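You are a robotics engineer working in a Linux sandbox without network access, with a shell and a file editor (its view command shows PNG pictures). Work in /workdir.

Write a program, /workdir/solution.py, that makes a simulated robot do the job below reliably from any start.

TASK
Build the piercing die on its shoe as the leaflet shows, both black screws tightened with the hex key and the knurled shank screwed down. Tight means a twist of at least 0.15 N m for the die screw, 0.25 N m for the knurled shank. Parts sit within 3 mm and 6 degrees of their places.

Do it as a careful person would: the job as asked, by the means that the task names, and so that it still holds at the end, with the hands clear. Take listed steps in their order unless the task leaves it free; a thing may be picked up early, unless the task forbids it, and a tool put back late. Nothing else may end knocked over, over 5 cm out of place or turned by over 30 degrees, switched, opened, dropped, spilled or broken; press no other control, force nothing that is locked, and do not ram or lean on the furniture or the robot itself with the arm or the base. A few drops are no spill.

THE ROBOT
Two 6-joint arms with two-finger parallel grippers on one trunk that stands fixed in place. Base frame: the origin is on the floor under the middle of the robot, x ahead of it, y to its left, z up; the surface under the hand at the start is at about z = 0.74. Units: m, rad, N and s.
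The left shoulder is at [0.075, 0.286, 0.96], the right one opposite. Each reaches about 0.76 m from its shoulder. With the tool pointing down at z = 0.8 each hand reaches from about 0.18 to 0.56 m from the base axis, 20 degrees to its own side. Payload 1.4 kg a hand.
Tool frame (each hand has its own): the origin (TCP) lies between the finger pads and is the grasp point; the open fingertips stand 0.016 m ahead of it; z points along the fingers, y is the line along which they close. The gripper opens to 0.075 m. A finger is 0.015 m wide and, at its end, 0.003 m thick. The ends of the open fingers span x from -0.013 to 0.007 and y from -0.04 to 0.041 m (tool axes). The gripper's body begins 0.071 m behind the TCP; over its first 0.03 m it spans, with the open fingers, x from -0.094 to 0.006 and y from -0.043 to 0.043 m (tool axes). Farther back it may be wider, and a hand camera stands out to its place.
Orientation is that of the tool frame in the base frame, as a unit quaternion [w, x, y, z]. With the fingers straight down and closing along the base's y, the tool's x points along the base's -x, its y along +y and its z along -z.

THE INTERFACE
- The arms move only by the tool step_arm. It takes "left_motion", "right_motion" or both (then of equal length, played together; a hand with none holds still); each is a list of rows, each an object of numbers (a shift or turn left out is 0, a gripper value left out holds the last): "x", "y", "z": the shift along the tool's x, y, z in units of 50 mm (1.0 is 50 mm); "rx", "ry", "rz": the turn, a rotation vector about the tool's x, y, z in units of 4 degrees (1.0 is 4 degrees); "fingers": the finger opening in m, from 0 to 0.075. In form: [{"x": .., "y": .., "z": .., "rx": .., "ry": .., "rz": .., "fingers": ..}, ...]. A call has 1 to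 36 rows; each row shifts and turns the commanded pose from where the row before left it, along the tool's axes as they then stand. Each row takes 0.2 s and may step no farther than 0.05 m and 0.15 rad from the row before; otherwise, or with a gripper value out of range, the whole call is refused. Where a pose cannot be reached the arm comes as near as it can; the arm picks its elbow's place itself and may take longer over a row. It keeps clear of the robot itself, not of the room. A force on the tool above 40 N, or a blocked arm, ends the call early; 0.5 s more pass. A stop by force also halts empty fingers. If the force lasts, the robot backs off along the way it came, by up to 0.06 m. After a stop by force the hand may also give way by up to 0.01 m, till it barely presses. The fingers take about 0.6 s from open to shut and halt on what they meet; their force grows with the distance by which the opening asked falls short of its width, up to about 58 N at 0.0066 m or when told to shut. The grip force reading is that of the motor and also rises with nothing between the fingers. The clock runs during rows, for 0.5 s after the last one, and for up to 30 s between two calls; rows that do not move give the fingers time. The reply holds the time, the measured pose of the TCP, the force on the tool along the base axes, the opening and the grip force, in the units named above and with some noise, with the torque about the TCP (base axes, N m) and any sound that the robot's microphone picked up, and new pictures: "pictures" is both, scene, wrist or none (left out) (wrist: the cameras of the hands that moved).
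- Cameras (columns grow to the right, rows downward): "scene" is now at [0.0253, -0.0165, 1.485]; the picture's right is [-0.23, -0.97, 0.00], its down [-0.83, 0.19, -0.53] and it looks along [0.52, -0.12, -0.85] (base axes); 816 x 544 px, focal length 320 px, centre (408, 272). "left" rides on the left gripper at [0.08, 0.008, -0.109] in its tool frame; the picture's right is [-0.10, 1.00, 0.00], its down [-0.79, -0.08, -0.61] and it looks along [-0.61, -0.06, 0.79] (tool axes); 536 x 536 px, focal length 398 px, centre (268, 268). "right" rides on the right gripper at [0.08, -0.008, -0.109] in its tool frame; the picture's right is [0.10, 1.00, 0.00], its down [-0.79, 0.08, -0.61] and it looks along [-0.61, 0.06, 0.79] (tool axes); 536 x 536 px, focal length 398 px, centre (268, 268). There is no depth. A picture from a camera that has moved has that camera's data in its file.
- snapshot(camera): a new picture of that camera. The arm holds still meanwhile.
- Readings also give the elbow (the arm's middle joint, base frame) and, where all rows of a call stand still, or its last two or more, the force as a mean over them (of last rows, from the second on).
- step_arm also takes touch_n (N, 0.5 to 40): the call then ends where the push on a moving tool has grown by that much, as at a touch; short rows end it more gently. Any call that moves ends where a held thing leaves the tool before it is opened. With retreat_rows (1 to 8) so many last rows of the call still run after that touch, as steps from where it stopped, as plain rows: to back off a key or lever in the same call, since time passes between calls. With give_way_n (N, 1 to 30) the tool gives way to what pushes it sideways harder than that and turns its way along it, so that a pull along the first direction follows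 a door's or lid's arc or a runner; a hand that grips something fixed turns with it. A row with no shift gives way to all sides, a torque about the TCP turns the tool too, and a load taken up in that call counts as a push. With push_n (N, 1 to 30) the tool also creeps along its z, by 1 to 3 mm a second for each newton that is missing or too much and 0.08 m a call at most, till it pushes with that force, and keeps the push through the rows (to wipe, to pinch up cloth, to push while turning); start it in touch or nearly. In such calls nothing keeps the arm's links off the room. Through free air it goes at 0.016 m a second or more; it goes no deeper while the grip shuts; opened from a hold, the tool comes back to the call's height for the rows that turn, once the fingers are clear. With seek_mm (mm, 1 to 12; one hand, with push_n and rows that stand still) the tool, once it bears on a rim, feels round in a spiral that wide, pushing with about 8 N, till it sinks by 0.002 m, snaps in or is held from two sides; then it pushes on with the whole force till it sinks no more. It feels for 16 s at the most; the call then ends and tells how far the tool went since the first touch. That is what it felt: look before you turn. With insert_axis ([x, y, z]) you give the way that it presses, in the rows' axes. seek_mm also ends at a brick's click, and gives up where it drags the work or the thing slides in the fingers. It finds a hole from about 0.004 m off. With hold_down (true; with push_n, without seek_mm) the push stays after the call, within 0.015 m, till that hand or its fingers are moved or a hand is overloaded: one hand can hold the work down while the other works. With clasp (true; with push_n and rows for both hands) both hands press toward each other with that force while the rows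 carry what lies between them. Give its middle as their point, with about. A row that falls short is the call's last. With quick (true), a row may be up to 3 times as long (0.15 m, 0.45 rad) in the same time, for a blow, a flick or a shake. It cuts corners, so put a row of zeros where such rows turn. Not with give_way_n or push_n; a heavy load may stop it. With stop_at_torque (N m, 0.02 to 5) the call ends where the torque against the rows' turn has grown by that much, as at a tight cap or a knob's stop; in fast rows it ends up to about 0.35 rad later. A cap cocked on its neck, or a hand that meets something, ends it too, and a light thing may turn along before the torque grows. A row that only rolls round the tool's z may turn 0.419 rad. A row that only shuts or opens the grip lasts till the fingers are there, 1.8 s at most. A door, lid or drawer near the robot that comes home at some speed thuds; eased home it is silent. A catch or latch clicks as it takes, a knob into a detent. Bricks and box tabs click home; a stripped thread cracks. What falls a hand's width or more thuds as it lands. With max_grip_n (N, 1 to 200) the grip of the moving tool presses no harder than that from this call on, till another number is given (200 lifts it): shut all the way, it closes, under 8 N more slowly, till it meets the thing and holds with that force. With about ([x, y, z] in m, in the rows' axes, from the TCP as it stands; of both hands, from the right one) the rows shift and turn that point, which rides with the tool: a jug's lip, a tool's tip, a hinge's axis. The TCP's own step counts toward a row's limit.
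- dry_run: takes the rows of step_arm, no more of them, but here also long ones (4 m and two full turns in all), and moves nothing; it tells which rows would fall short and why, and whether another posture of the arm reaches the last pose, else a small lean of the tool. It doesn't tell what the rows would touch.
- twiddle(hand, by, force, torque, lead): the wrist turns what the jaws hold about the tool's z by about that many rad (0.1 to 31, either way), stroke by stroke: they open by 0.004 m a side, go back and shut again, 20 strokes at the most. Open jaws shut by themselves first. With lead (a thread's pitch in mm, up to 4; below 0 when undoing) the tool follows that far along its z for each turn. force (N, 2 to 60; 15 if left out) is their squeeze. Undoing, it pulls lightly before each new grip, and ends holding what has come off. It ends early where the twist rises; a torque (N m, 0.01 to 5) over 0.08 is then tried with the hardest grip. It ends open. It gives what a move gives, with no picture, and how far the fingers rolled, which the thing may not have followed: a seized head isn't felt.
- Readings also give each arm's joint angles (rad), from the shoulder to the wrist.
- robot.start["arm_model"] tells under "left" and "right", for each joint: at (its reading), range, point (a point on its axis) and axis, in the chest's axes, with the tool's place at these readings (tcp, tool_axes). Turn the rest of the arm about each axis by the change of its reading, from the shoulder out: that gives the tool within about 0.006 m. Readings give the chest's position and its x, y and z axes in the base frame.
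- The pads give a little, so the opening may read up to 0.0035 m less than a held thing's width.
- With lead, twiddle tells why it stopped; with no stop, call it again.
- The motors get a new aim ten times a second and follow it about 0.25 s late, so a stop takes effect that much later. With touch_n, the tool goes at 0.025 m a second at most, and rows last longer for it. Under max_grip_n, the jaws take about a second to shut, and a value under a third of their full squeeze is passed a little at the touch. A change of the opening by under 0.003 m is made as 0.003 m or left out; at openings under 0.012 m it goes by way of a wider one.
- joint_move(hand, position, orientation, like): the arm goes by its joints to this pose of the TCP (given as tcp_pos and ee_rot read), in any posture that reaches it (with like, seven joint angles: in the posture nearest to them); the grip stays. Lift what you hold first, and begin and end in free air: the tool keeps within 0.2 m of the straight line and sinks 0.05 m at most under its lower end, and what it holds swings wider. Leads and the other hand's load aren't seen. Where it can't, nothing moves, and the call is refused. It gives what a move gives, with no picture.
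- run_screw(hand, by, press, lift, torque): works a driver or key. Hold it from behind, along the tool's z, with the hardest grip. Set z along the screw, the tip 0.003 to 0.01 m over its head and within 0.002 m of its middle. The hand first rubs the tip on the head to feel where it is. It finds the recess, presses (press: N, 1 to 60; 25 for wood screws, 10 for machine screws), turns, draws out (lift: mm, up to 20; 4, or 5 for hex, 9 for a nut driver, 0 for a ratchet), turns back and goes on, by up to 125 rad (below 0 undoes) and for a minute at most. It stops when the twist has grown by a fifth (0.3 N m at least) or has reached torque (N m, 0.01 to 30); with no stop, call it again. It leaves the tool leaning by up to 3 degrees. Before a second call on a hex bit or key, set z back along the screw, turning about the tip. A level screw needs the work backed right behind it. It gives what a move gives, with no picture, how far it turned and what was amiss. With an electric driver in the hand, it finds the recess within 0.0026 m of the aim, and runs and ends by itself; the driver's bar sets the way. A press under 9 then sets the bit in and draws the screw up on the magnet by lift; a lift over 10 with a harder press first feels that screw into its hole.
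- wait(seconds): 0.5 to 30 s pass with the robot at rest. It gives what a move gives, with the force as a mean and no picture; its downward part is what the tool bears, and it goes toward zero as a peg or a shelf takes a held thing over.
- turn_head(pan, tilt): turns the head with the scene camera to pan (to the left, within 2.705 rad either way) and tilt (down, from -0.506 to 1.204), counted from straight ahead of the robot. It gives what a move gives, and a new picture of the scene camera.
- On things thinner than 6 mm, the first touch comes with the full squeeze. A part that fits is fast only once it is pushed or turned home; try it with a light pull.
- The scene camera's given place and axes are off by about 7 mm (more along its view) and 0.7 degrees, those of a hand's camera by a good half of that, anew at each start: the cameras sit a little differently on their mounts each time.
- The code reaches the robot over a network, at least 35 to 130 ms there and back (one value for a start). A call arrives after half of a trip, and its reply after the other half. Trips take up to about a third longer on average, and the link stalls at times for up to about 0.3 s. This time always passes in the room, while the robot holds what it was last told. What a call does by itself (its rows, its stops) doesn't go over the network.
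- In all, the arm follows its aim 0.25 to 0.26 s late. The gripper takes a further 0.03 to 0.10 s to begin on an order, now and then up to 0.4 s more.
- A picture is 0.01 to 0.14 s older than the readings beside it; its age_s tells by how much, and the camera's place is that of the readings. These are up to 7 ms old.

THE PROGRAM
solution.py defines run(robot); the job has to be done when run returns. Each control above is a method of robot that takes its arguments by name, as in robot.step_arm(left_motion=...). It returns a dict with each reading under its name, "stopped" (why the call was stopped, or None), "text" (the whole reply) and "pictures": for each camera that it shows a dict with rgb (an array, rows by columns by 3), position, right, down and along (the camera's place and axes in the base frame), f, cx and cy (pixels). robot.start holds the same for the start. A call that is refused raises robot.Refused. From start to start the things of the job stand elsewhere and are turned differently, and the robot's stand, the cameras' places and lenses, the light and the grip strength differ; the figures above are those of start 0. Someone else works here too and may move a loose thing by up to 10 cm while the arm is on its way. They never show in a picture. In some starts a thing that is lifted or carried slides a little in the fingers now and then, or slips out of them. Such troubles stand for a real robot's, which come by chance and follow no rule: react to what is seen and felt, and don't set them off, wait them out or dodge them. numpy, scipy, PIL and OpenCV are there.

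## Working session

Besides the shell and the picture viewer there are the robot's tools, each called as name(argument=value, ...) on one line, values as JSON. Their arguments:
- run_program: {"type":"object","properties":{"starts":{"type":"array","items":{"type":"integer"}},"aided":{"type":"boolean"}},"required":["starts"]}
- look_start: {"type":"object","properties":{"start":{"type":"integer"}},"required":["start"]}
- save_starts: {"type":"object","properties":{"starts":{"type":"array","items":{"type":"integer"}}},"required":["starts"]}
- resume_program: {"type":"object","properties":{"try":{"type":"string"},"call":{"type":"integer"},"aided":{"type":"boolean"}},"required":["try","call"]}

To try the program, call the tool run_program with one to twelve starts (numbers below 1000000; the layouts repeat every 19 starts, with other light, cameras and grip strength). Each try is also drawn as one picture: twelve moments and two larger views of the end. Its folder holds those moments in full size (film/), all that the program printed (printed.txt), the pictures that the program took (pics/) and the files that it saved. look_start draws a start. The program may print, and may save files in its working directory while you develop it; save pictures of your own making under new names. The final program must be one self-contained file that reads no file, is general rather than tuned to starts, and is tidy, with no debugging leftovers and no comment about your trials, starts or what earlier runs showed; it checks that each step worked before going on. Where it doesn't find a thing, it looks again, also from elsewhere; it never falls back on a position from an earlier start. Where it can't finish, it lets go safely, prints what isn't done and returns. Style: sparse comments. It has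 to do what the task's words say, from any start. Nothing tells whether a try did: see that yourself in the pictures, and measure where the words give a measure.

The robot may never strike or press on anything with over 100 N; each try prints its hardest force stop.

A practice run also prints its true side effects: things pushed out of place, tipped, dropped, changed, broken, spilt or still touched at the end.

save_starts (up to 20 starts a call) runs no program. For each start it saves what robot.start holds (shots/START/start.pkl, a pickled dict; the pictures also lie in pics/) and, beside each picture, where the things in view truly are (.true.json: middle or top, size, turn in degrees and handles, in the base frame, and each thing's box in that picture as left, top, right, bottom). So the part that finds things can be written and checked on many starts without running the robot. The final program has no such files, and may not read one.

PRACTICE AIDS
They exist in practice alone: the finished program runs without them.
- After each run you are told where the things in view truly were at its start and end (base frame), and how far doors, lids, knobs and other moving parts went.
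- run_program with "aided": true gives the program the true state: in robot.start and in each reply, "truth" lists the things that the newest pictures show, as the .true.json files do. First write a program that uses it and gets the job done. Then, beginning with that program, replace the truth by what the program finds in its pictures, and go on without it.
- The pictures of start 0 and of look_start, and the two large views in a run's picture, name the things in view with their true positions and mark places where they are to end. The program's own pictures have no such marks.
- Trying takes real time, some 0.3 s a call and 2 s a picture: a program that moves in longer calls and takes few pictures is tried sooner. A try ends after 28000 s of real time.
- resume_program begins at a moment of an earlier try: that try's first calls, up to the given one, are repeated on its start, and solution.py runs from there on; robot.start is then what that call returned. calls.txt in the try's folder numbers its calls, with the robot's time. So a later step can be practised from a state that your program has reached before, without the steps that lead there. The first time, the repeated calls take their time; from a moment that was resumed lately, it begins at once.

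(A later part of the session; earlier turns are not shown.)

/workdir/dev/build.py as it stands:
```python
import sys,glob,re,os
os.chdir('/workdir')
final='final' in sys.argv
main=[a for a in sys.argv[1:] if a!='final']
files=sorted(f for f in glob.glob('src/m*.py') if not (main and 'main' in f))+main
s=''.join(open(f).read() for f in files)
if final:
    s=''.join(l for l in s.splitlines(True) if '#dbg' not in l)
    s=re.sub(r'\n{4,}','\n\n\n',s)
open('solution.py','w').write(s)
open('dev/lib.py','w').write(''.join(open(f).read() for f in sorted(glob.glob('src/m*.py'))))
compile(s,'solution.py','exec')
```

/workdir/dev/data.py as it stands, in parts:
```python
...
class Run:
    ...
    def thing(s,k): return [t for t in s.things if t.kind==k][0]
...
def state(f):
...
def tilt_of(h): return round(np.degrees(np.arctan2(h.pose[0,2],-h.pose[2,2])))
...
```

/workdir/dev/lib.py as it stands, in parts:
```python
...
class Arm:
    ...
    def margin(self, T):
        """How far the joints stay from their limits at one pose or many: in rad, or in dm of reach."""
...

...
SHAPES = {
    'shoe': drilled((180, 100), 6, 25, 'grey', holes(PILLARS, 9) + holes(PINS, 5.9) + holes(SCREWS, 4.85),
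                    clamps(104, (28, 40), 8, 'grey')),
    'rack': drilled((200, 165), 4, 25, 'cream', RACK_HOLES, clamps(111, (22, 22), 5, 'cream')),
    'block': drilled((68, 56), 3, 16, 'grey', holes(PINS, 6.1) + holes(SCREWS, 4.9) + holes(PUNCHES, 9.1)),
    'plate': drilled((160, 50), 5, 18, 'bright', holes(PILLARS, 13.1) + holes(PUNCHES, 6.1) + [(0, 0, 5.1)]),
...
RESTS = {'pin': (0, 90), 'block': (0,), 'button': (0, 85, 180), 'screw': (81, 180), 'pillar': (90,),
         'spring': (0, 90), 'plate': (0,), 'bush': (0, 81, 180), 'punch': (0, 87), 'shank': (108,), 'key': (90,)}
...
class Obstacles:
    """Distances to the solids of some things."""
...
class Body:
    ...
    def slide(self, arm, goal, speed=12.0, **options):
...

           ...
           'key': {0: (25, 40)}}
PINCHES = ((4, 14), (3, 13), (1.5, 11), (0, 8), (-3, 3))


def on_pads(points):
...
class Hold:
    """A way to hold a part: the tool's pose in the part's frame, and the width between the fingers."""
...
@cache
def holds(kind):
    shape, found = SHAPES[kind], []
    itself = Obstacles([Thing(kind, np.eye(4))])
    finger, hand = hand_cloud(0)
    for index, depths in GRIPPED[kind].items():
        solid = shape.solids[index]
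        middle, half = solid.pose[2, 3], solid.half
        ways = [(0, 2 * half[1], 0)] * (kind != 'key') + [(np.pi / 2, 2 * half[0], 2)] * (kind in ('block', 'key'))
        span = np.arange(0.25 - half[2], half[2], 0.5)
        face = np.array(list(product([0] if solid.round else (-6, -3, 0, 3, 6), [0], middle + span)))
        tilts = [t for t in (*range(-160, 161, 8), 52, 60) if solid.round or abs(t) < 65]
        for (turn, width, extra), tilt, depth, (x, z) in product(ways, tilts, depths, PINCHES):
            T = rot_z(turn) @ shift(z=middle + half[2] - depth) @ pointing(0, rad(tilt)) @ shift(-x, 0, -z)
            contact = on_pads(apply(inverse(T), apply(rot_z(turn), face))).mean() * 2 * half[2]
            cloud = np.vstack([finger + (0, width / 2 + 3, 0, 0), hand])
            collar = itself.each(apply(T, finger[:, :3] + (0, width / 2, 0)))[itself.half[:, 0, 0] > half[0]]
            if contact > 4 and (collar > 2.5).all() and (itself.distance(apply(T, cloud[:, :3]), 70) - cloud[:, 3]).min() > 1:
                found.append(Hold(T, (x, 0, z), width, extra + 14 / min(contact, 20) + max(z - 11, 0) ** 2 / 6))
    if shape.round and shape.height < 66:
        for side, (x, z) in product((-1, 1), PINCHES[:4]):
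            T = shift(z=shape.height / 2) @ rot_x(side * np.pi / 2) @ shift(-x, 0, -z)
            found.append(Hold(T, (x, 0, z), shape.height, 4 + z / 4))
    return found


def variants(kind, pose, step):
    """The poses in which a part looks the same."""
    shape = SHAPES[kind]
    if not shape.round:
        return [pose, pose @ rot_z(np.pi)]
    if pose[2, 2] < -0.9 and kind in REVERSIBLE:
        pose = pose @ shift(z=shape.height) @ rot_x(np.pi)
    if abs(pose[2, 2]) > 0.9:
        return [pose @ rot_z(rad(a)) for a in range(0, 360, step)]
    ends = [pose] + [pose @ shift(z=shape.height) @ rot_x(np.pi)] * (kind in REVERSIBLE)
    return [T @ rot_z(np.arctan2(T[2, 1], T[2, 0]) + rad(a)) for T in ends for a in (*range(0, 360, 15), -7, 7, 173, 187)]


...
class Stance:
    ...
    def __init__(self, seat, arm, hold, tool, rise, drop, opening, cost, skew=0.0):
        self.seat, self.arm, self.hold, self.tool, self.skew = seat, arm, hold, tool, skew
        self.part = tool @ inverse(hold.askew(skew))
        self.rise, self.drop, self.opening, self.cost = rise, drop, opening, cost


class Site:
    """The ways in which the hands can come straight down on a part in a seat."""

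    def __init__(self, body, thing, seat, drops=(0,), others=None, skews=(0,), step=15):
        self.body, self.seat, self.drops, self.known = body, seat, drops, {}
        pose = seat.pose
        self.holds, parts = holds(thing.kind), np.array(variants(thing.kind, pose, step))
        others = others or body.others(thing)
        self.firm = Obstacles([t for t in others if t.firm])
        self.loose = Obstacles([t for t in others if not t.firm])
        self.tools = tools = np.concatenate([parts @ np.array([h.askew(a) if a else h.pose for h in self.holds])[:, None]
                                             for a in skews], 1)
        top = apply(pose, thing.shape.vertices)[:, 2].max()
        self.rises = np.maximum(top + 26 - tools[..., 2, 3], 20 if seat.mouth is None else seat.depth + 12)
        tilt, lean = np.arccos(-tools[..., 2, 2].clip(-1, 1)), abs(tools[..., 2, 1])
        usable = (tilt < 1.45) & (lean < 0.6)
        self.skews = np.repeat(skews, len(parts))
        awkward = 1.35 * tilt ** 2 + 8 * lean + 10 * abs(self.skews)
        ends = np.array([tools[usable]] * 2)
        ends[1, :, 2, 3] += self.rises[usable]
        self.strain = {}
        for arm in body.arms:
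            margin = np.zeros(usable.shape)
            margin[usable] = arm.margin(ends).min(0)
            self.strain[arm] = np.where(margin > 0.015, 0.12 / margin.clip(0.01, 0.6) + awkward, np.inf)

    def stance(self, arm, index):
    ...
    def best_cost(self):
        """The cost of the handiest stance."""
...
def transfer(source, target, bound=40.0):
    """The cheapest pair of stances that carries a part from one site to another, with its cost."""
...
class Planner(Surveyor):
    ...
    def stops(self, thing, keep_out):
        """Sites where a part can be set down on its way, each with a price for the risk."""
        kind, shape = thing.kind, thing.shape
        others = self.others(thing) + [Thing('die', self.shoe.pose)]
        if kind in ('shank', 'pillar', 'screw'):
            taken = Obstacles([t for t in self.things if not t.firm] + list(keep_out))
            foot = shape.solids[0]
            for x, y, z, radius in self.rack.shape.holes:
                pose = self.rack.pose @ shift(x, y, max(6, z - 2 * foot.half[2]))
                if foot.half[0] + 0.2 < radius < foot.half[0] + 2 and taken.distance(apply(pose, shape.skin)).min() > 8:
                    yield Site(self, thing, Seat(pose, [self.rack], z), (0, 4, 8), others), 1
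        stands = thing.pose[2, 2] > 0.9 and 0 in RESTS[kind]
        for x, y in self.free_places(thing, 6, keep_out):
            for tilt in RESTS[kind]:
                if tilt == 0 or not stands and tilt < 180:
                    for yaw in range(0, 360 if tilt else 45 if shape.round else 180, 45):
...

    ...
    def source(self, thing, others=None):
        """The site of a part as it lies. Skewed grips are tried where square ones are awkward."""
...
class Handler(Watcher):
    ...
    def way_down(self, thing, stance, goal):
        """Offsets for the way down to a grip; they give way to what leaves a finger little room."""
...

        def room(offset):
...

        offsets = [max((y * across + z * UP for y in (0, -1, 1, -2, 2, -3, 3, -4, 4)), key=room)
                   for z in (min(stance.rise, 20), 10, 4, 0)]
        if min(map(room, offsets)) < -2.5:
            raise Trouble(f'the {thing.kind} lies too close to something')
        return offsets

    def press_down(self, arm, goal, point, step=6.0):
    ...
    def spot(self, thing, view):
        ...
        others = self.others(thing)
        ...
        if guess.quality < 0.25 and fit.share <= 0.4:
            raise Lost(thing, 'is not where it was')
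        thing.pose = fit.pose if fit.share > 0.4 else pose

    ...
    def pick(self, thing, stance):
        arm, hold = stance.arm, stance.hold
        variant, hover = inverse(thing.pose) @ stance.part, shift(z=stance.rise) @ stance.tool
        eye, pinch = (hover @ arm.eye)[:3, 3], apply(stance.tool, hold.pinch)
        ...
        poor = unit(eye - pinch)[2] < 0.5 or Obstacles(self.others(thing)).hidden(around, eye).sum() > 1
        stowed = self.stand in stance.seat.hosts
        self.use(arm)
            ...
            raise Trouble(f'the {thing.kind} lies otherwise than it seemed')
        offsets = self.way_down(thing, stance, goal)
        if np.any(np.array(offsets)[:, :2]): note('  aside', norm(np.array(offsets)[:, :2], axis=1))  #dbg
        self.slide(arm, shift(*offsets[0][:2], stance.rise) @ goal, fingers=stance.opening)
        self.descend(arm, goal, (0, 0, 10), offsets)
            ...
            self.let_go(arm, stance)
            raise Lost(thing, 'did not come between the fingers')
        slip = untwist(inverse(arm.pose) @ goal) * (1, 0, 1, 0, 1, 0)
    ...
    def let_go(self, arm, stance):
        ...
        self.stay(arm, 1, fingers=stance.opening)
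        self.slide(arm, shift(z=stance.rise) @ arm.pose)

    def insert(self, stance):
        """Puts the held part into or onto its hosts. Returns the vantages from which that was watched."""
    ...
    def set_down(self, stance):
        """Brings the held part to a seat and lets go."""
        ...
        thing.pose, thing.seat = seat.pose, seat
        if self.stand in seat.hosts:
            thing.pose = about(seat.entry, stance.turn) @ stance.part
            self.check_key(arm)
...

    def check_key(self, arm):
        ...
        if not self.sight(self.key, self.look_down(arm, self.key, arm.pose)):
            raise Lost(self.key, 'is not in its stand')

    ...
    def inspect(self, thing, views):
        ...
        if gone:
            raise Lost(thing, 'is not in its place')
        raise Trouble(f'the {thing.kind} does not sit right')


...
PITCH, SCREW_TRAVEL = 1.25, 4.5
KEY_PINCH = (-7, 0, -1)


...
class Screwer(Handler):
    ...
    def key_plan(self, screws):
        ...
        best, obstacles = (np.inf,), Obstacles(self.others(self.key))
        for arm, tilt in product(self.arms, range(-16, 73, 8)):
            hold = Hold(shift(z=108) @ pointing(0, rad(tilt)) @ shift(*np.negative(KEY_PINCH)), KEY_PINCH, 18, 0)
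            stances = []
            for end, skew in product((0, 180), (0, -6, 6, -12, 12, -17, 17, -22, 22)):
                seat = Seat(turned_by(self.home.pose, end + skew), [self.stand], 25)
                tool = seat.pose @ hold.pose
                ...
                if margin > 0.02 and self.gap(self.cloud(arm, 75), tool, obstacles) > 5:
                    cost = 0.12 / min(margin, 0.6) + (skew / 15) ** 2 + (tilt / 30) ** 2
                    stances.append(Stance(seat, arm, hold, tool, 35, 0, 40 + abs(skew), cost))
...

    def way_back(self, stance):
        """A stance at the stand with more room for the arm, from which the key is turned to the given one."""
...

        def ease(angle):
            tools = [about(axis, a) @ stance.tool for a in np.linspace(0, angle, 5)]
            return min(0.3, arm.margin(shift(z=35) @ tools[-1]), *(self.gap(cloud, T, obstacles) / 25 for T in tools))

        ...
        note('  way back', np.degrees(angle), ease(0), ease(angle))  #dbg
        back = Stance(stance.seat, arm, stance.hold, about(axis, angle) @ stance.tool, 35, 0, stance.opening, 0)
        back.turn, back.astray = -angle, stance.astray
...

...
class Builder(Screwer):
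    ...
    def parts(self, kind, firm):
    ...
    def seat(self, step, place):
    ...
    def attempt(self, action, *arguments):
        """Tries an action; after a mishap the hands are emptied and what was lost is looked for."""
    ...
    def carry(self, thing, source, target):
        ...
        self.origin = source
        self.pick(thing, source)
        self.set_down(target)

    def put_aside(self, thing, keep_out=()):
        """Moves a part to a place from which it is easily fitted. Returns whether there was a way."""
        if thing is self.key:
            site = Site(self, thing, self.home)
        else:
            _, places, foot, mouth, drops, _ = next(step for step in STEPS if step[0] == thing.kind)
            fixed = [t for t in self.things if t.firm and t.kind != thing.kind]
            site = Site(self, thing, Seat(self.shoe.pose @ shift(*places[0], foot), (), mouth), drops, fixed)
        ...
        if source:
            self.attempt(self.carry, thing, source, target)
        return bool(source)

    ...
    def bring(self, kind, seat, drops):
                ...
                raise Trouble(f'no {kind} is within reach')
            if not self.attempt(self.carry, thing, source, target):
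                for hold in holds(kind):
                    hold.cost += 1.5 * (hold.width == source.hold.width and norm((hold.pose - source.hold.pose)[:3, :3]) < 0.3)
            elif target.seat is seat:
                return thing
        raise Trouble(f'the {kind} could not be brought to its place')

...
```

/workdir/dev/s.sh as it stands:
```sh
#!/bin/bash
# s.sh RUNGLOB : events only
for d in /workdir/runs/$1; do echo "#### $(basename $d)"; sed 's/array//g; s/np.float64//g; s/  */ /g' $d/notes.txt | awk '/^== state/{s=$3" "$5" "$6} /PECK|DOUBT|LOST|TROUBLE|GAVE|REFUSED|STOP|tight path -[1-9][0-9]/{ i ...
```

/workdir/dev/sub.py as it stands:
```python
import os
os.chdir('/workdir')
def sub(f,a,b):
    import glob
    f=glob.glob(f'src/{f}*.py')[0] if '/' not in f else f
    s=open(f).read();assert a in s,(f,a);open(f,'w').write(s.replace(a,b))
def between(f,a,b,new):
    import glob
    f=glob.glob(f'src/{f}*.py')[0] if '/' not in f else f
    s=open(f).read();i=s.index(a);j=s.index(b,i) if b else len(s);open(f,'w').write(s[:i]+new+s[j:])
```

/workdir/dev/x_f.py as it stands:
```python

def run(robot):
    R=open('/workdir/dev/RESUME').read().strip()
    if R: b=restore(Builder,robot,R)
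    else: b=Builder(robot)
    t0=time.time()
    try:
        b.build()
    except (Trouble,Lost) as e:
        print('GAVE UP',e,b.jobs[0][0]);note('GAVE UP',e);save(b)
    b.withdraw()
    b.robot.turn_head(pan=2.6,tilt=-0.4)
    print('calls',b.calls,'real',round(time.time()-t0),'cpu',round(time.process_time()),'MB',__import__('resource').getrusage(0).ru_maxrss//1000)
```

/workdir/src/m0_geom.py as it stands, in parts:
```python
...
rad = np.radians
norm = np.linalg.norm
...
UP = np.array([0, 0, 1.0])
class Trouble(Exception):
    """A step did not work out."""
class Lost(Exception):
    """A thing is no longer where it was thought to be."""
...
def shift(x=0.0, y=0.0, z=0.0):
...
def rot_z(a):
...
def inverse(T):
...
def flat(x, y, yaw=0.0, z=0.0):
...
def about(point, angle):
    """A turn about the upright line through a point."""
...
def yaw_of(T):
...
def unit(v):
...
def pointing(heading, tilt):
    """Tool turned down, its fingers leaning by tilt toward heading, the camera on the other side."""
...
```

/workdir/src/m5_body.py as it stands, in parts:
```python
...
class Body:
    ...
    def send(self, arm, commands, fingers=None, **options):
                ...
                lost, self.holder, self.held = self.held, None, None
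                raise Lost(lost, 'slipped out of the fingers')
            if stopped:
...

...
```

View /workdir/v/a.png

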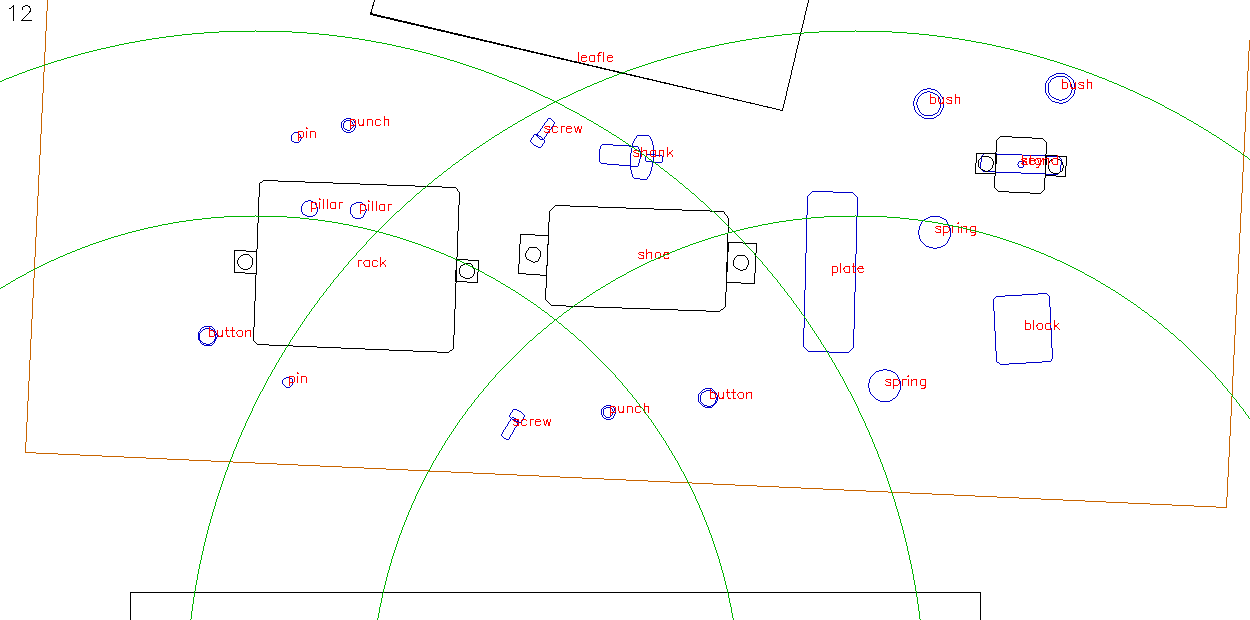

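```bash
cd /workdir && for d in runs/04[79]_* runs/05[0137]_*; do n=$(grep -c "  grip [0-9.]* [0-9]" $d/notes.txt); k=$(grep -c "^key plan" $d/notes.txt); echo "$(basename $d) picks $n key $k: $(grep 'LOST' $d/notes.txt | sed 's/LOST the //; s/slipped out of the fingers/OUT/; s/is not where it was/moved/; s/did not come between the fingers/miss/; s/is not in its place/gone/' | head -8 | tr '\n' ',')"; done; cat src/m5_body.py
```

```text
047_start0 picks 12 key 2: screw miss,key gone,key gone,pillar gone,
047_start2 picks 17 key 1: 
047_start3 picks 20 key 1: 
047_start4 picks 20 key 1: 
049_start0 picks 11 key 3: screw miss,key moved,key moved,
049_start2 picks 15 key 1: bush moved,bush moved,bush moved,bush moved,bush moved,bush moved,bush moved,bush moved,
049_start5 picks 19 key 1: 
049_start6 picks 18 key 1: 
049_start7 picks 9 key 1: key moved,
049_start8 picks 9 key 1: screw OUT,key moved,
050_start10 picks 7 key 0: 
050_start11 picks 11 key 2: screw moved,key moved,
050_start12 picks 16 key 1: bush moved,bush miss,
050_start13 picks 26 key 1: 
050_start14 picks 23 key 1: shank gone,
050_start15 picks 20 key 1: 
050_start16 picks 20 key 1: pillar moved,pillar moved,pillar moved,
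050_start9 picks 19 key 3: 
051_start1 picks 18 key 1: 
051_start10 picks 23 key 1: pin miss,
051_start11 picks 9 key 0: screw miss,
051_start12 picks 19 key 1: pillar OUT,bush miss,bush OUT,
051_start13 picks 20 key 1: 
051_start14 picks 19 key 1: 
051_start17 picks 8 key 1: 
051_start18 picks 19 key 1: 
053_start0 picks 19 key 1: 
053_start11 picks 24 key 1: 
053_start12 picks 25 key 1: spring OUT,plate moved,bush miss,bush miss,shank gone,shank miss,shank moved,
053_start17 picks 11 key 4: 
053_start2 picks 19 key 1: 
053_start6 picks 19 key 2: 
053_start7 picks 10 key 3: key moved,key is not in its stand,
053_start8 picks 20 key 1: shank OUT,
057_start12 picks 18 key 13: 
057_start17 picks 18 key 1: 
057_start21 picks 19 key 1: 
057_start27 picks 23 key 2: block OUT,spring OUT,spring OUT,
057_start30 picks 13 key 0: pin miss,
057_start33 picks 19 key 1: 
057_start48 picks 11 key 0: pin miss,pin OUT,
057_start7 picks 21 key 2: button moved,button OUT,


# ---------------------------------------------------------------- motion

TRUNK = Obstacles([Thing('trunk', np.eye(4))])


def hand_cloud(side):
    """Spheres (x, y, z, radius) that cover one finger, and the rest of the hand."""
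    finger = []
    for z in (16, 12, 8, 4, 0, -5, -10, -16, -23, -30, -38, -46, -55):
        low, thick = (np.interp(-z, -FINGER[:, 0], FINGER[:, i]) for i in (1, 2))
        for t in np.linspace(0, 1, 4 if z > -12 else 6):
            finger += [(7 + t * (low - 7), y, z, 0) for y in (0, thick * (1 - 0.4 * t))]
    hand = [(x, y, -70, 14) for x in np.linspace(-81, -6, 5) for y in np.linspace(-33, 33, 5)]
    hand += [(-44, 0, z, 33) for z in range(-105, -200, -22)] + [(-44, 0, z, 44) for z in (-175, -225)]
    hand += [(x, 8 * side, -114, 9) for x in range(0, 80, 15)] + [(88, 8 * side, -114, 17)]
    finger, hand = np.array(finger), np.array(hand, float)
    for spheres in (finger, hand):
        spheres[:, 3] += 0.025 * norm(spheres[:, :3] - (0, 0, 10), axis=1)
    return finger, hand


def apart(a, b):
    """The gap between two sets of spheres."""
    return (norm(a[:, None, :3] - b[:, :3], axis=2) - a[:, None, 3] - b[:, 3]).min()


def line(A, B, step=12.0):
    change = untwist(inverse(A) @ B)
    count = int(max(norm(change[:3]), 150 * norm(change[3:])) / step) + 1
    return [A @ twist(change * i / count) for i in range(1, count + 1)]


class Body:
    """Moves the arms to true poses, clear of the known things, and takes pictures."""

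    def __init__(self, robot):
        self.robot = robot
        self.arms = [Arm(name, robot.start) for name in ('left', 'right')]
        self.clouds = {arm: hand_cloud(arm.side) for arm in self.arms}
        self.things = [Thing('trunk', np.eye(4))]
        self.headroom = 150.0
        self.random = np.random.default_rng(0)
        self.holder, self.held, self.grip, self.clamp, self.doubt = None, None, np.eye(4), 0.0, 1.0
        self.calls = 0  #dbg

    def tr(self, *names): return [(t['name'][-5:], np.array(t['centre']) * 1e3 - BENCH, t['yaw'], t['tilt']) for t in getattr(self, 'truth', []) if any(n in t['name'] for n in names)]  #dbg
    def near(self, t): return min([(np.array(x['centre']) * 1e3 - BENCH - t.middle, x['yaw'], x['tilt']) for x in getattr(self, 'truth', []) if KIND.get(x['name']) == t.kind], key=lambda x: norm(x[0]), default='')  #dbg
    def others(self, *things):
        return [t for t in self.things if t not in things and t is not self.held]

    def partner(self, arm):
        return self.arms[arm is self.arms[0]]

    def cloud(self, arm, *openings):
        finger, hand = self.clouds[arm]
        fingers = np.vstack([finger + (0, opening / 2, 0, 0) for opening in openings])
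        return np.vstack([fingers, fingers * (1, -1, 1, 1), hand])

    def gap(self, cloud, T, obstacles, horizon=30.0):
        points = apply(T, cloud[:, :3])
        free = np.minimum(obstacles.distance(points, horizon + 50), points[:, 2] - self.headroom)
        return min((free - cloud[:, 3]).min(), horizon)

    def berth(self, arm, cloud, T):
        """How far a hand may still go toward the trunk, be it truly or by the readings."""
        def gap(pose):
            return (TRUNK.distance(apply(pose, cloud[:, :3]), 99) - cloud[:, 3]).min()

        true = gap(T) - 7
        return true if true > 33 else min(true, gap(arm.chain(arm.joints_for(T))[6]))

    def raised(self, arm, T, z, inward=0):
        """The pose lifted to z, and drawn toward the shoulder or pushed out as far as the reach asks."""
        outward = unit((T[:3, 3] - arm.base) * (1, 1, 0))
        for radial in (0, -10, 10, -20, 20, -35, 35, -50, 50, -75, 75, -100, 100, -140, 140):
            pose = shift(*outward * (radial - inward) + UP * max(z - T[2, 3], 0)) @ T
            if arm.margin(pose) > 0:
                return pose
        return T

    def travel(self, arm, goal, fingers=None):
        arm.astray = np.zeros(3)
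        for _ in range(3):
            path = self.path(arm, arm.pose, goal, fingers or arm.width)
            if not path:
                raise Trouble(f'the {arm.name} hand has no clear path')
            if not self.follow(arm, *path, fingers=fingers):
                return self.anchor(arm)
            self.slide(arm, self.raised(arm, arm.pose, arm.pose[2, 3] + 15, 15))
            self.anchor(arm)
        raise Trouble(f'the {arm.name} arm is blocked')

    def anchor(self, arm):
        """Names the commanded pose outright where the sum of the rows has strayed from it."""
        lag = untwist(inverse(arm.command) @ arm.reading)
        if norm(lag[:3]) > 2.5 or norm(lag[3:]) > 0.017:
            x, y, z, w = Rotation.from_matrix(arm.command[:3, :3]).as_quat().tolist()
            try:
                self.take(self.robot.joint_move(hand=arm.name, position=((arm.command[:3, 3] + BENCH) / 1000).tolist(),
                                                orientation=[w, x, y, z], like=list(self.reply[arm.name + '_joint angles'])))
                if norm(lag[:3]) > 5 or norm((arm.command - arm.reading)[:3, 3]) > 4: note('  lag', arm.name, lag[:3], untwist(inverse(arm.command) @ arm.reading)[:3], self.reply['stopped'])  #dbg
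            except self.robot.Refused:
                note('  REFUSED', arm.name, lag[:3], sys.exc_info()[1])  #dbg
                if norm(lag[:3]) > 8:
                    arm.command = arm.reading
        if norm((arm.command - arm.reading)[:3, 3]) > 18:
            raise Trouble(f'the {arm.name} hand does not get to its place')

    def path(self, arm, start, goal, opening, detours=200):
        """The lowest clear path between two poses and the speeds along it, or None."""
        cloud, other = self.cloud(arm, opening), self.partner(arm)
        if arm is self.holder:
            cloud = np.vstack([cloud, np.insert(apply(self.grip, self.held.shape.skin), 3, 0, 1)])
        load = [Thing(self.held.kind, other.pose @ self.grip)] if self.holder is other else []
        obstacles, neighbour = Obstacles(self.others() + load), other.skeleton(other.pose)

        def room(T):
            return min(self.gap(cloud, T, obstacles, 45), self.berth(arm, cloud, T), apart(arm.skeleton(T), neighbour) / 2)

        def better(best, a, b):
            score, path, gaps = 0, [], []
            for T in map(arm.nearest, line(start, a) + arm.arc(a, b) + line(b, goal)):
                path.append(T)
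                gaps.append(room(T))
                wanted = min(18, *(gap - 1 + 0.3 * norm(T[:2, 3] - p[:2]) for p, gap in ends))
                score = min(score, (gaps[-1] - wanted) / 4 + min(gaps[-1], 3) - min(wanted, 3))
                if score < best[0]:
                    return best
            return score, path, gaps, [a, b]

        ends, best = [(T[:3, 3], room(T)) for T in (start, goal)], (-np.inf,)
        for inward, z in product((0, 80, 160), (0, 60, 90, 120, 150, 180, 220, 260, 310)):
            if best[0] < 0 and not 0 < z < min(start[2, 3], goal[2, 3]):
                best = better(best, *(self.raised(arm, T, z, inward) for T in (start, goal)))
        for i in range(detours):
            if best[0] < -1.5:
                vias, step = best[3][:], self.random.normal(0, (50, 50, 50, 0.15, 0.15, 0.15)) * self.random.uniform(0.3, 2)
                vias[i % 2] = arm.nearest(shift(*step[:3]) @ vias[i % 2] @ twist(step * (0, 0, 0, 1, 1, 1)))
                best = better(best, *vias)
        score, path, gaps, _ = best
        if score < -1.5 and detours: note('  tight path', score, arm.name, start[:3, 3], goal[:3, 3], min(gaps))  #dbg
        if min(gaps) > min(0, ends[0][1], gaps[-1]) - 3 and gaps[-1] > -3:
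            return path, np.clip(np.array(gaps) * 1.1, 12, 45)

    def take(self, reply):
        for arm in self.arms:
            arm.read(reply)
        self.reply = reply
        self.calls += 1  #dbg
        if reply.get('truth'): self.truth = reply['truth']  #dbg
        return reply

    def send(self, arm, commands, fingers=None, **options):
        """Plays commanded poses, one a row. Returns whether it was stopped."""
        for first in range(0, len(commands), 36):
            rows = []
            for T in commands[first:first + 36]:
                step = untwist(inverse(arm.command) @ T) / np.r_[[50] * 3, [rad(4)] * 3]
                rows.append(dict(zip(('x', 'y', 'z', 'rx', 'ry', 'rz'), step.tolist())))
                arm.command = T
            if fingers is not None:
                arm.opening = float(np.clip(fingers, 0, 75))
                rows[0]['fingers'] = arm.opening / 1000
            reply = self.take(self.robot.step_arm(**{arm.name + '_motion': rows}, **options))
            stopped = bool(reply['stopped']) or any('out of reach' in key for key in reply)
            if stopped:
                note('  STOP', arm.name, reply['stopped'], [(k, reply[k]) for k in reply if 'reach' in k], arm.force, arm.width)  #dbg
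                arm.command = arm.reading
                self.take(self.robot.wait(seconds=0.5))
            if arm is self.holder and arm.width < self.clamp - 3:
                self.held.pose = arm.pose @ self.grip
                lost, self.holder, self.held = self.held, None, None
                raise Lost(lost, 'slipped out of the fingers')
            if stopped:
                return True
        return False

    def follow(self, arm, path, speed=45.0, **options):
        """Goes through true poses at speed mm a row."""
        corners = [arm.command] + [arm.chain(arm.joints_for(T))[6] for T in path]
        steps = [untwist(inverse(A) @ B) for A, B in zip(corners, corners[1:])]
        rows = np.cumsum(np.r_[0, np.array([max(norm(s[:3]), 330 * norm(s[3:]), 1e-6) for s in steps]) / speed])
        count = int(rows[-1]) + 1
        commands = []
        for at in np.interp(np.arange(1, count + 1) / count * rows[-1], rows, range(len(corners))):
            i = min(int(at), len(steps) - 1)
            commands.append(corners[i] @ twist(steps[i] * (at - i)))
        return self.send(arm, commands, **options)

    def slide(self, arm, goal, speed=12.0, **options):
        return self.follow(arm, line(arm.pose, goal)[1:-1] + [goal], speed, **options)

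    def stay(self, arm, rows=1, **options):
        return self.send(arm, [arm.command] * rows, **options)

    def look(self, arm):
        """A picture, taken once the arm has come to rest."""
        for _ in range(6):
            before = arm.q
            self.stay(arm)
            if abs(arm.q - before).max() < 0.004:
                break
        if _ > 1: note('  settle', _, arm.force, arm.torque)  #dbg
        reply = self.robot.snapshot(camera=arm.name)
        self.calls += 1; gather(self, reply)  #dbg
        view = View(reply['pictures'][arm.name], arm)
        view.carries = self.held if arm is self.holder else None
        return view

    def park(self, arm):
        self.travel(arm, arm.around(75 * arm.side, 270, 260))

    def use(self, arm):
        """Gets the other arm out of the way."""
        other = self.partner(arm)
        if other is not self.holder and other.q[0] * other.side < rad(70):
            self.park(other)

    def approach(self, arm, goal):
        """Takes an empty hand to a pose if there is a clear path."""
        try:
            self.travel(arm, goal, fingers=75)
        except Trouble:
            return False
        return True

    def visit(self, arm, goal):
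        self.use(arm)
        return self.approach(arm, goal)

    def aim(self, arm, point, distance, turn, tilt, lean=0.0, row=130):
        """Tool pose from which the camera sees the point above the fingertips; angles in degrees."""
        heading = np.arctan2(*(point - arm.base)[1::-1])
        T = pointing(heading + rad(turn), rad(tilt)) @ rot_x(rad(lean))
        target = apply(T @ arm.eye, distance * unit(np.array([0, row - 268, 398.0])))
        return shift(*point - target) @ T
```

```bash
cd /workdir && cp -r src /workdir/dev/src_057 && PYTHONPATH=dev python - <<'E'
from sub import *
sub('m7_',"""PINCHES = ((4, 14), (3, 13), (1.5, 11), (0, 8), (-3, 3))
""","""PINCHES = ((4, 14), (3, 13), (1.5, 11), (0, 8), (-3, 3))
KEY_PINCH, KEY_TURNS = (-7, 0, -1), (0, -6, 6, -12, 12, -17, 17, -22, 22)
""")
sub('m8b_',"""KEY_PINCH = (-7, 0, -1)
""","")
sub('m7_','''@cache
def holds(kind):
    shape, found = SHAPES[kind], []
''','''HANDLE_HOLDS = [Hold(shift(z=108) @ pointing(0, rad(tilt)) @ shift(*np.negative(KEY_PINCH)), KEY_PINCH, 18, (tilt / 30) ** 2)
                for tilt in range(-16, 73, 8)]


@cache
def holds(kind):
    shape, found = SHAPES[kind], HANDLE_HOLDS * (kind == 'key')
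''')
sub('m7_',"""        ways = [(0, 2 * half[1], 0)] * (kind != 'key') + [(np.pi / 2, 2 * half[0], 2)] * (kind in ('block', 'key'))
""","""        ways = [(np.pi / 2, 2 * half[0], 8)] if kind == 'key' else [(0, 2 * half[1], 0), (np.pi / 2, 2 * half[0], 2)][:1 + (kind == 'block')]
""")
sub('m7_',"""    if not shape.round:
        return [pose, pose @ rot_z(np.pi)]
""","""    if not shape.round:
        turns = KEY_TURNS if kind == 'key' and pose[2, 2] > 0.9 else (0,)
        return [pose @ rot_z(rad(end + turn)) for end, turn in product((0, 180), turns)]
""")
sub('m7_',"""        awkward = 1.35 * tilt ** 2 + 8 * lean + 10 * abs(self.skews)
""","""        awkward = 1.35 * tilt ** 2 + 8 * lean + 10 * abs(self.skews)
        if not thing.shape.round:
            awkward += np.tile((4 * parts[:, :3, 0] @ pose[:3, 1]) ** 2, len(skews))
""")
sub('m7_',"""        if kind in ('shank', 'pillar', 'screw'):
            taken = Obstacles([t for t in self.things if not t.firm] + list(keep_out))
            foot = shape.solids[0]
            for x, y, z, radius in self.rack.shape.holes:
                pose = self.rack.pose @ shift(x, y, max(6, z - 2 * foot.half[2]))
""","""        if kind in ('shank', 'pillar', 'screw', 'key'):
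            taken = Obstacles([t for t in self.things if not t.firm] + list(keep_out))
            foot = shape.solids[0]
            for (x, y, z, radius), yaw in product(self.rack.shape.holes, range(0, 1 if shape.round else 180, 30)):
                pose = self.rack.pose @ flat(x, y, rad(yaw), max(6, z - 2 * foot.half[2]))
""")
sub('m7_',"stands = thing.pose[2, 2] > 0.9 and 0 in RESTS[kind]","stands = thing.pose[2, 2] > 0.9 and (0 in RESTS[kind] or kind == 'key')")
sub('m8b_',"""        for arm, tilt in product(self.arms, range(-16, 73, 8)):
            hold = Hold(shift(z=108) @ pointing(0, rad(tilt)) @ shift(*np.negative(KEY_PINCH)), KEY_PINCH, 18, 0)
            stances = []
            for end, skew in product((0, 180), (0, -6, 6, -12, 12, -17, 17, -22, 22)):
""","""        for arm, hold in product(self.arms, HANDLE_HOLDS):
            stances = []
            for end, skew in product((0, 180), KEY_TURNS):
""")
sub('m8b_',"(skew / 15) ** 2 + (tilt / 30) ** 2","(skew / 15) ** 2 + hold.cost")
E
python dev/build.py dev/x_common.py dev/x_f.py; ls runs/057_start12/state*; grep -n "def flat" -A4 src/m0_geom.py; cat > dev/p5.py <<'E'
from data import *
import lib,sys
b=state(sys.argv[1]);k=b.key;t0=time.time()
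print(len(holds('key')),k.middle,b.rack.pose[:3,3])
src=b.source(k);print('source',src.best_cost(),time.time()-t0)
for s,risk in b.stops(k,()):
    r=transfer(src,s)
    print(s.seat.pose[:3,3].round(),round(np.degrees(yaw_of(s.seat.pose))),r and (round(r[0],1),r[1].arm.name,tilt_of(r[1].hold),r[1].hold.width,r[1].opening,round(r[1].cost,1),round(r[2].cost,1),round(r[1].arm.margin(r[1].tool),2),round(r[1].arm.margin(r[2].tool),2),r[1].rise))
print(time.time()-t0)
E
cd dev; export OMP_NUM_THREADS=1 OPENBLAS_NUM_THREADS=1; python p5.py 057_start12/state1715.pkl
```

```text
runs/057_start12/state1111.pkl
runs/057_start12/state1330.pkl
runs/057_start12/state1368.pkl
runs/057_start12/state1371.pkl
runs/057_start12/state1415.pkl
runs/057_start12/state1540.pkl
runs/057_start12/state1587.pkl
runs/057_start12/state1632.pkl
runs/057_start12/state1673.pkl
runs/057_start12/state1715.pkl
runs/057_start12/state1767.pkl
runs/057_start12/state181.pkl
runs/057_start12/state213.pkl
runs/057_start12/state250.pkl
runs/057_start12/state280.pkl
runs/057_start12/state312.pkl
runs/057_start12/state349.pkl
runs/057_start12/state389.pkl
runs/057_start12/state454.pkl
runs/057_start12/state470.pkl
runs/057_start12/state572.pkl
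runs/057_start12/state899.pkl
93:def flat(x, y, yaw=0.0, z=0.0):
94-    return shift(x, y, z) @ rot_z(yaw)
95-
96-
97-def about(point, angle):
273 [ 595.86 -465.2    63.74] [493.6  199.38   0.  ]
source 3.066721792868374 0.0775153636932373
[495. 224.   6.] 88 (np.float64(10.4), 'right', 64, 18, 32, np.float64(2.2), np.float64(3.7), np.float64(0.51), np.float64(0.16), np.float64(42.72992947088325))
[495. 224.   6.] 118 (np.float64(16.8), 'right', 0, np.float64(6.75), np.float64(20.75), np.float64(3.8), np.float64(3.5), np.float64(0.71), np.float64(0.48), np.float64(77.12960952424022))
[495. 224.   6.] 148 (np.float64(19.0), 'right', 0, np.float64(6.75), np.float64(20.75), np.float64(3.8), np.float64(5.7), np.float64(0.71), np.float64(0.57), np.float64(77.12960952424022))
[495. 224.   6.] 178 (np.float64(12.9), 'right', 72, 18, 32, np.float64(2.6), np.float64(4.5), np.float64(0.39), np.float64(0.18), np.float64(42.96641260844102))
[495. 224.   6.] -152 (np.float64(9.3), 'right', 64, 18, 32, np.float64(2.2), np.float64(2.6), np.float64(0.51), np.float64(0.28), np.float64(42.72992947088325))
[495. 224.   6.] -122 (np.float64(9.0), 'right', 64, 18, 32, np.float64(2.2), np.float64(2.3), np.float64(0.51), np.float64(0.33), np.float64(42.72992947088325))
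[497. 274.   6.] 88 (np.float64(15.0), 'right', 72, 18, 32, np.float64(2.6), np.float64(6.6), np.float64(0.39), np.float64(0.08), np.float64(42.96641260844102))
[497. 274.   6.] 118 (np.float64(17.9), 'right', 0, np.float64(6.75), np.float64(20.75), np.float64(3.8), np.float64(4.5), np.float64(0.71), np.float64(0.12), np.float64(77.12960952424022))
[497. 274.   6.] 148 (np.float64(19.7), 'right', 0, np.float64(6.75), np.float64(20.75), np.float64(3.8), np.float64(6.4), np.float64(0.71), np.float64(0.14), np.float64(77.12960952424022))
[497. 274.   6.] 178 None
[497. 274.   6.] -152 (np.float64(13.2), 'right', 72, 18, 32, np.float64(2.6), np.float64(4.8), np.float64(0.39), np.float64(0.09), np.float64(42.96641260844102))
[497. 274.   6.] -122 (np.float64(11.9), 'right', 72, 18, 32, np.float64(2.6), np.float64(3.5), np.float64(0.39), np.float64(0.13), np.float64(42.96641260844102))
[547. 147.   6.] 88 (np.float64(12.5), 'right', 72, 18, 32, np.float64(2.6), np.float64(4.1), np.float64(0.39), np.float64(0.13), np.float64(42.96641260844102))
[547. 147.   6.] 118 (np.float64(16.8), 'right', 0, np.float64(6.75), np.float64(20.75), np.float64(3.8), np.float64(3.4), np.float64(0.71), np.float64(0.77), np.float64(77.12960952424022))
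[547. 147.   6.] 148 (np.float64(17.5), 'right', 0, np.float64(6.75), np.float64(20.75), np.float64(3.8), np.float64(4.1), np.float64(0.71), np.float64(0.8), np.float64(77.12960952424022))
[547. 147.   6.] 178 (np.float64(9.9), 'right', 64, 18, 32, np.float64(2.2), np.float64(3.2), np.float64(0.51), np.float64(0.25), np.float64(42.72992947088325))
[547. 147.   6.] -152 (np.float64(7.6), 'right', 56, 18, 32, np.float64(1.9), np.float64(2.1), np.float64(0.55), np.float64(0.25), np.float64(42.36245591135604))
[547. 147.   6.] -122 (np.float64(7.6), 'right', 56, 18, 32, np.float64(1.9), np.float64(2.2), np.float64(0.55), np.float64(0.28), np.float64(42.36245591135604))
0.7399518489837646
```

```bash
cd /workdir && PYTHONPATH=dev python - <<'E'
from sub import *
sub('m7_','''        self.rise, self.drop, self.opening, self.cost = rise, drop, opening, cost
''','''        self.rise, self.drop, self.opening, self.cost = rise, drop, opening, cost

    @property
    def away(self):
        """The empty hand's way out of the grip: up, or back where the key's handle is over the fingers."""
        overhung = self.hold.width < 7 and self.part[2, 2] > 0.9
        return -45 * unit(self.tool[:3, 2] * (1, 1, 0)) if overhung else self.rise * UP
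''')
sub('m8_','''        offsets = [max((y * across + z * UP for y in (0, -1, 1, -2, 2, -3, 3, -4, 4)), key=room)
                   for z in (min(stance.rise, 20), 10, 4, 0)]
        if min(map(room, offsets)) < -2.5:
            raise Trouble(f'the {thing.kind} lies too close to something')
        return offsets
''','''        steps = np.outer((min(norm(stance.away), 20), 10, 4, 0), unit(stance.away))
        offsets = [max((step + y * across for y in (0, -1, 1, -2, 2, -3, 3, -4, 4)), key=room) for step in steps]
        if min(map(room, offsets)) < -2.5:
            raise Trouble(f'the {thing.kind} lies too close to something')
        return [offsets[0] - steps[0] + stance.away, *offsets]
''')
sub('m8_',"variant, hover = inverse(thing.pose) @ stance.part, shift(z=stance.rise) @ stance.tool","variant, hover = inverse(thing.pose) @ stance.part, shift(*stance.away) @ stance.tool")
sub('m8_',"stowed = self.stand in stance.seat.hosts","stowed = thing.kind == 'key' and stance.seat.hosts")
sub('m8_','''        offsets = self.way_down(thing, stance, goal)
''','''        start, *offsets = self.way_down(thing, stance, goal)
''')
sub('m8_',"self.slide(arm, shift(*offsets[0][:2], stance.rise) @ goal, fingers=stance.opening)","self.slide(arm, shift(*start) @ goal, fingers=stance.opening)")
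sub('m8_',"self.slide(arm, shift(z=stance.rise) @ arm.pose)\n\n    def insert","self.slide(arm, shift(*stance.away) @ arm.pose)\n\n    def insert")
sub('m8_',"""        if self.stand in seat.hosts:
            thing.pose = about""","""        if thing.kind == 'key' and seat.hosts:
            thing.pose = about""")
sub('m8_',"raise Lost(self.key, 'is not in its stand')","raise Lost(self.key, 'does not stand in its hole')")
sub('m8b_',"arm.margin(shift(z=35) @ tools[-1])","arm.margin(shift(z=stance.rise) @ tools[-1])")
sub('m8b_',"about(axis, angle) @ stance.tool, 35, 0, stance.opening, 0)","about(axis, angle) @ stance.tool, stance.rise, 0, stance.opening, 0)")
sub('m9_build','''        self.pick(thing, source)
        self.set_down(target)
''','''        self.pick(thing, source)
        self.set_down(self.way_back(target) if self.stand in target.seat.hosts else target)

    def try_carrying(self, thing, source, target):
        """Returns whether it worked. A grasp that failed, and its like, is less welcome from then on."""
        done = self.attempt(self.carry, thing, source, target)
        for hold in () if done else holds(thing.kind):
            hold.cost += 1.5 * (hold.width == source.hold.width and norm((hold.pose - source.hold.pose)[:3, :3]) < 0.3)
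        return done
''')
sub('m9_build',"""            self.attempt(self.carry, thing, source, target)
        return bool(source)""","""            self.try_carrying(thing, source, target)
        return bool(source)""")
sub('m9_build',"""            if not self.attempt(self.carry, thing, source, target):
                for hold in holds(kind):
                    hold.cost += 1.5 * (hold.width == source.hold.width and norm((hold.pose - source.hold.pose)[:3, :3]) < 0.3)
            elif target.seat is seat:
                return thing
""","""            if self.try_carrying(thing, source, target) and target.seat is seat:
                return thing
""")
E
python dev/build.py dev/x_common.py dev/x_f.py; echo 057_start12/state1715.pkl > dev/RESUME; sed -n 1715,1716p runs/057_start12/calls.txt | cut -c1-150; grep -n "Stance(" src/*.py | cut -c1-170
```

```text
1715 2268.0 s snapshot
1716 2295.2 s step_arm
src/m7_plan.py:149:                    best = Stance(self.seat, arm, hold, self.tools[index, i], rise, drop, opening, cost, self.skews[i])
src/m8_hands.py:350:        self.set_down(Stance(Seat(tool @ self.grip), arm, hold, tool, 40, 0, opening, 0))
src/m8b_screw.py:65:                    stances.append(Stance(seat, arm, hold, tool, 35, 0, 40 + abs(skew), cost))
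src/m8b_screw.py:86:        back = Stance(stance.seat, arm, stance.hold, about(axis, angle) @ stance.tool, stance.rise, 0, stance.opening, 0)
```

```bash
cd /workdir && PYTHONPATH=dev python - <<'E'
from sub import *
sub('m8_',"self.slide(arm, shift(*stance.away) @ arm.pose)\n\n    def insert","self.slide(arm, shift(*rot_z(stance.turn)[:3, :3] @ stance.away) @ arm.pose)\n\n    def insert")
E
python dev/build.py dev/x_common.py dev/x_f.py
```

```text
(no output)
```

resume_program(try="057_start12", call=1715, aided=true)

```text
start 12: the program ran to its end; ended at 2899 s after 422 calls; force stops 0; side effects: none; picture: runs/058_start12/film.png
truly, at the start (base frame, m): guide pillar middle [0.543, 0.27, 0.801], turned -90.0 degrees; dowel pin middle [0.369, 0.284, 0.757], turned 172.0 degrees; die button middle [0.412, 0.364, 0.752], turned 144.0 degrees; guide bush middle [0.677, -0.346, 0.753], turned 128.0 degrees; punch middle [0.627, 0.233, 0.764], turned -68.0 degrees; guide pillar middle [0.543, 0.22, 0.801], turned -90.0 degrees; dowel pin middle [0.614, 0.283, 0.757], turned 108.0 degrees; die button middle [0.371, -0.137, 0.752], turned 150.0 degrees; die spring middle [0.392, -0.313, 0.765], turned -86.0 degrees; punch middle [0.352, -0.037, 0.764], turned -54.0 degrees; die block middle [0.453, -0.449, 0.748], turned 5.0 degrees; punch plate middle [0.502, -0.255, 0.749], turned 0.0 degrees; die screw middle [0.336, 0.058, 0.745], turned 155.0 degrees; die screw middle [0.633, 0.038, 0.745], turned -33.0 degrees; knurled shank middle [0.61, -0.05, 0.759], turned 85.0 degrees; red hex key middle [0.618, -0.44, 0.805], turned -90.0 degrees
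truly, at the end (base frame, m): guide pillar middle [0.509, -0.118, 0.8], turned -87.0 degrees; die button middle [0.508, -0.048, 0.778], turned 7.0 degrees; guide bush middle [0.51, -0.118, 0.83], turned -143.0 degrees; punch middle [0.508, -0.048, 0.819], turned -67.0 degrees; die button middle [0.508, -0.073, 0.778], turned 84.0 degrees; die spring middle [0.509, -0.118, 0.79], turned -149.0 degrees; die block middle [0.508, -0.06, 0.773], turned 90.0 degrees; punch plate middle [0.508, -0.06, 0.824], turned 92.0 degrees; die screw middle [0.526, -0.083, 0.774], turned 109.0 degrees; knurled shank middle [0.508, -0.06, 0.859], turned 131.0 degrees
calls 2136 real 488 cpu 65 MB 393
```

```bash
cd /workdir && dev/s.sh '058*' 50 700; grep -E "plan|make room|way back|sight|foot" runs/058_start12/notes.txt | sed 's/array//g; s/np.float64//g; s/  */ /g' | cut -c1-200; ls runs/058_start12/film
```

```text
#### 058_start12
[1883 a shank] TROUBLE shank lies otherwise than it seemed;+
[2037 the key]++
make room bush key
key plan right 1.93 2.15 tilt 56 [ -3.09 0. 101.64] drop 0 [ 595.86 -465.2 63.74] to [546.51 147.17 6. ]
 sight key 0.91 138 [ 1.74 -0.27 0.57]
 foot [ -0.28 -0.54 -19.84]
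 sight key 0.83 89 [-1.78 1.29 1.45]
bush plan right 1.56 2.55 tilt 48 [-7.17 0. 32.48] drop 6 [ 671.9 -504.46 13.5 ] to [503.67 -23.63 75. ]
 sight bush 0.64 185 [-3.75 2.07 3.29]
punch plan right 0.43 1.79 tilt -8 [ 3.02 0. 53.68] drop 4 [347.62 -52.35 23.5 ] to [499.47 -93.85 56. ]
punch plan left 1.11 2.58 tilt 40 [-5.92 0. 50.39] drop 8 [634.64 207.37 23.5 ] to [500.34 -68.87 56. ]
 sight punch 0.93 110 [0.16 0.99 0.18]
shank plan left 7.6 2.54 tilt 72 [-11.44 0. 51.87] drop 0 [603.45 -76.3 19.06] to [499.9 -81.36 92.5 ]
shank plan right 3.53 0.78 tilt -136 [ 6.56 0. 12.05] drop 0 [606.13 -76.48 18.84] to [ 366.18 -161.18 28.79]
shank plan right 1.32 2.26 tilt -64 [ 7.19 0. 48.51] drop 0 [ 345. -140. 19.06] to [499.9 -81.36 92.5 ]
 sight shank 0.66 170 [-0.26 -1.3 -0.09]
 foot [-1.19 -1.87 -9.92]
 foot [ 0.83 -0.26 -9.18]
key plan right 2.15 3.32 tilt 56 [ -3.09 0. 101.64] drop 0 [546.51 147.17 65. ] to [ 595.86 -465.2 4.74]
 sight key 0.79 96 [-3.52 1.38 1.65]
 way back 10.0 0.26 0.3
 foot [ 4.23 -1.22 -3.89]
 foot [ 4.41 -4.7 -4.18]
 foot [ -1.18 1.61 -19.3 ]
 sight key 0.93 98 [0.66 1.72 0.75]
00_0s.png
01_78s.png
02_127s.png
03_268s.png
04_516s.png
05_813s.png
06_1003s.png
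07_1371s.png
08_1872s.png
09_2423s.png
10_2686s.png
11_2899s.png
```

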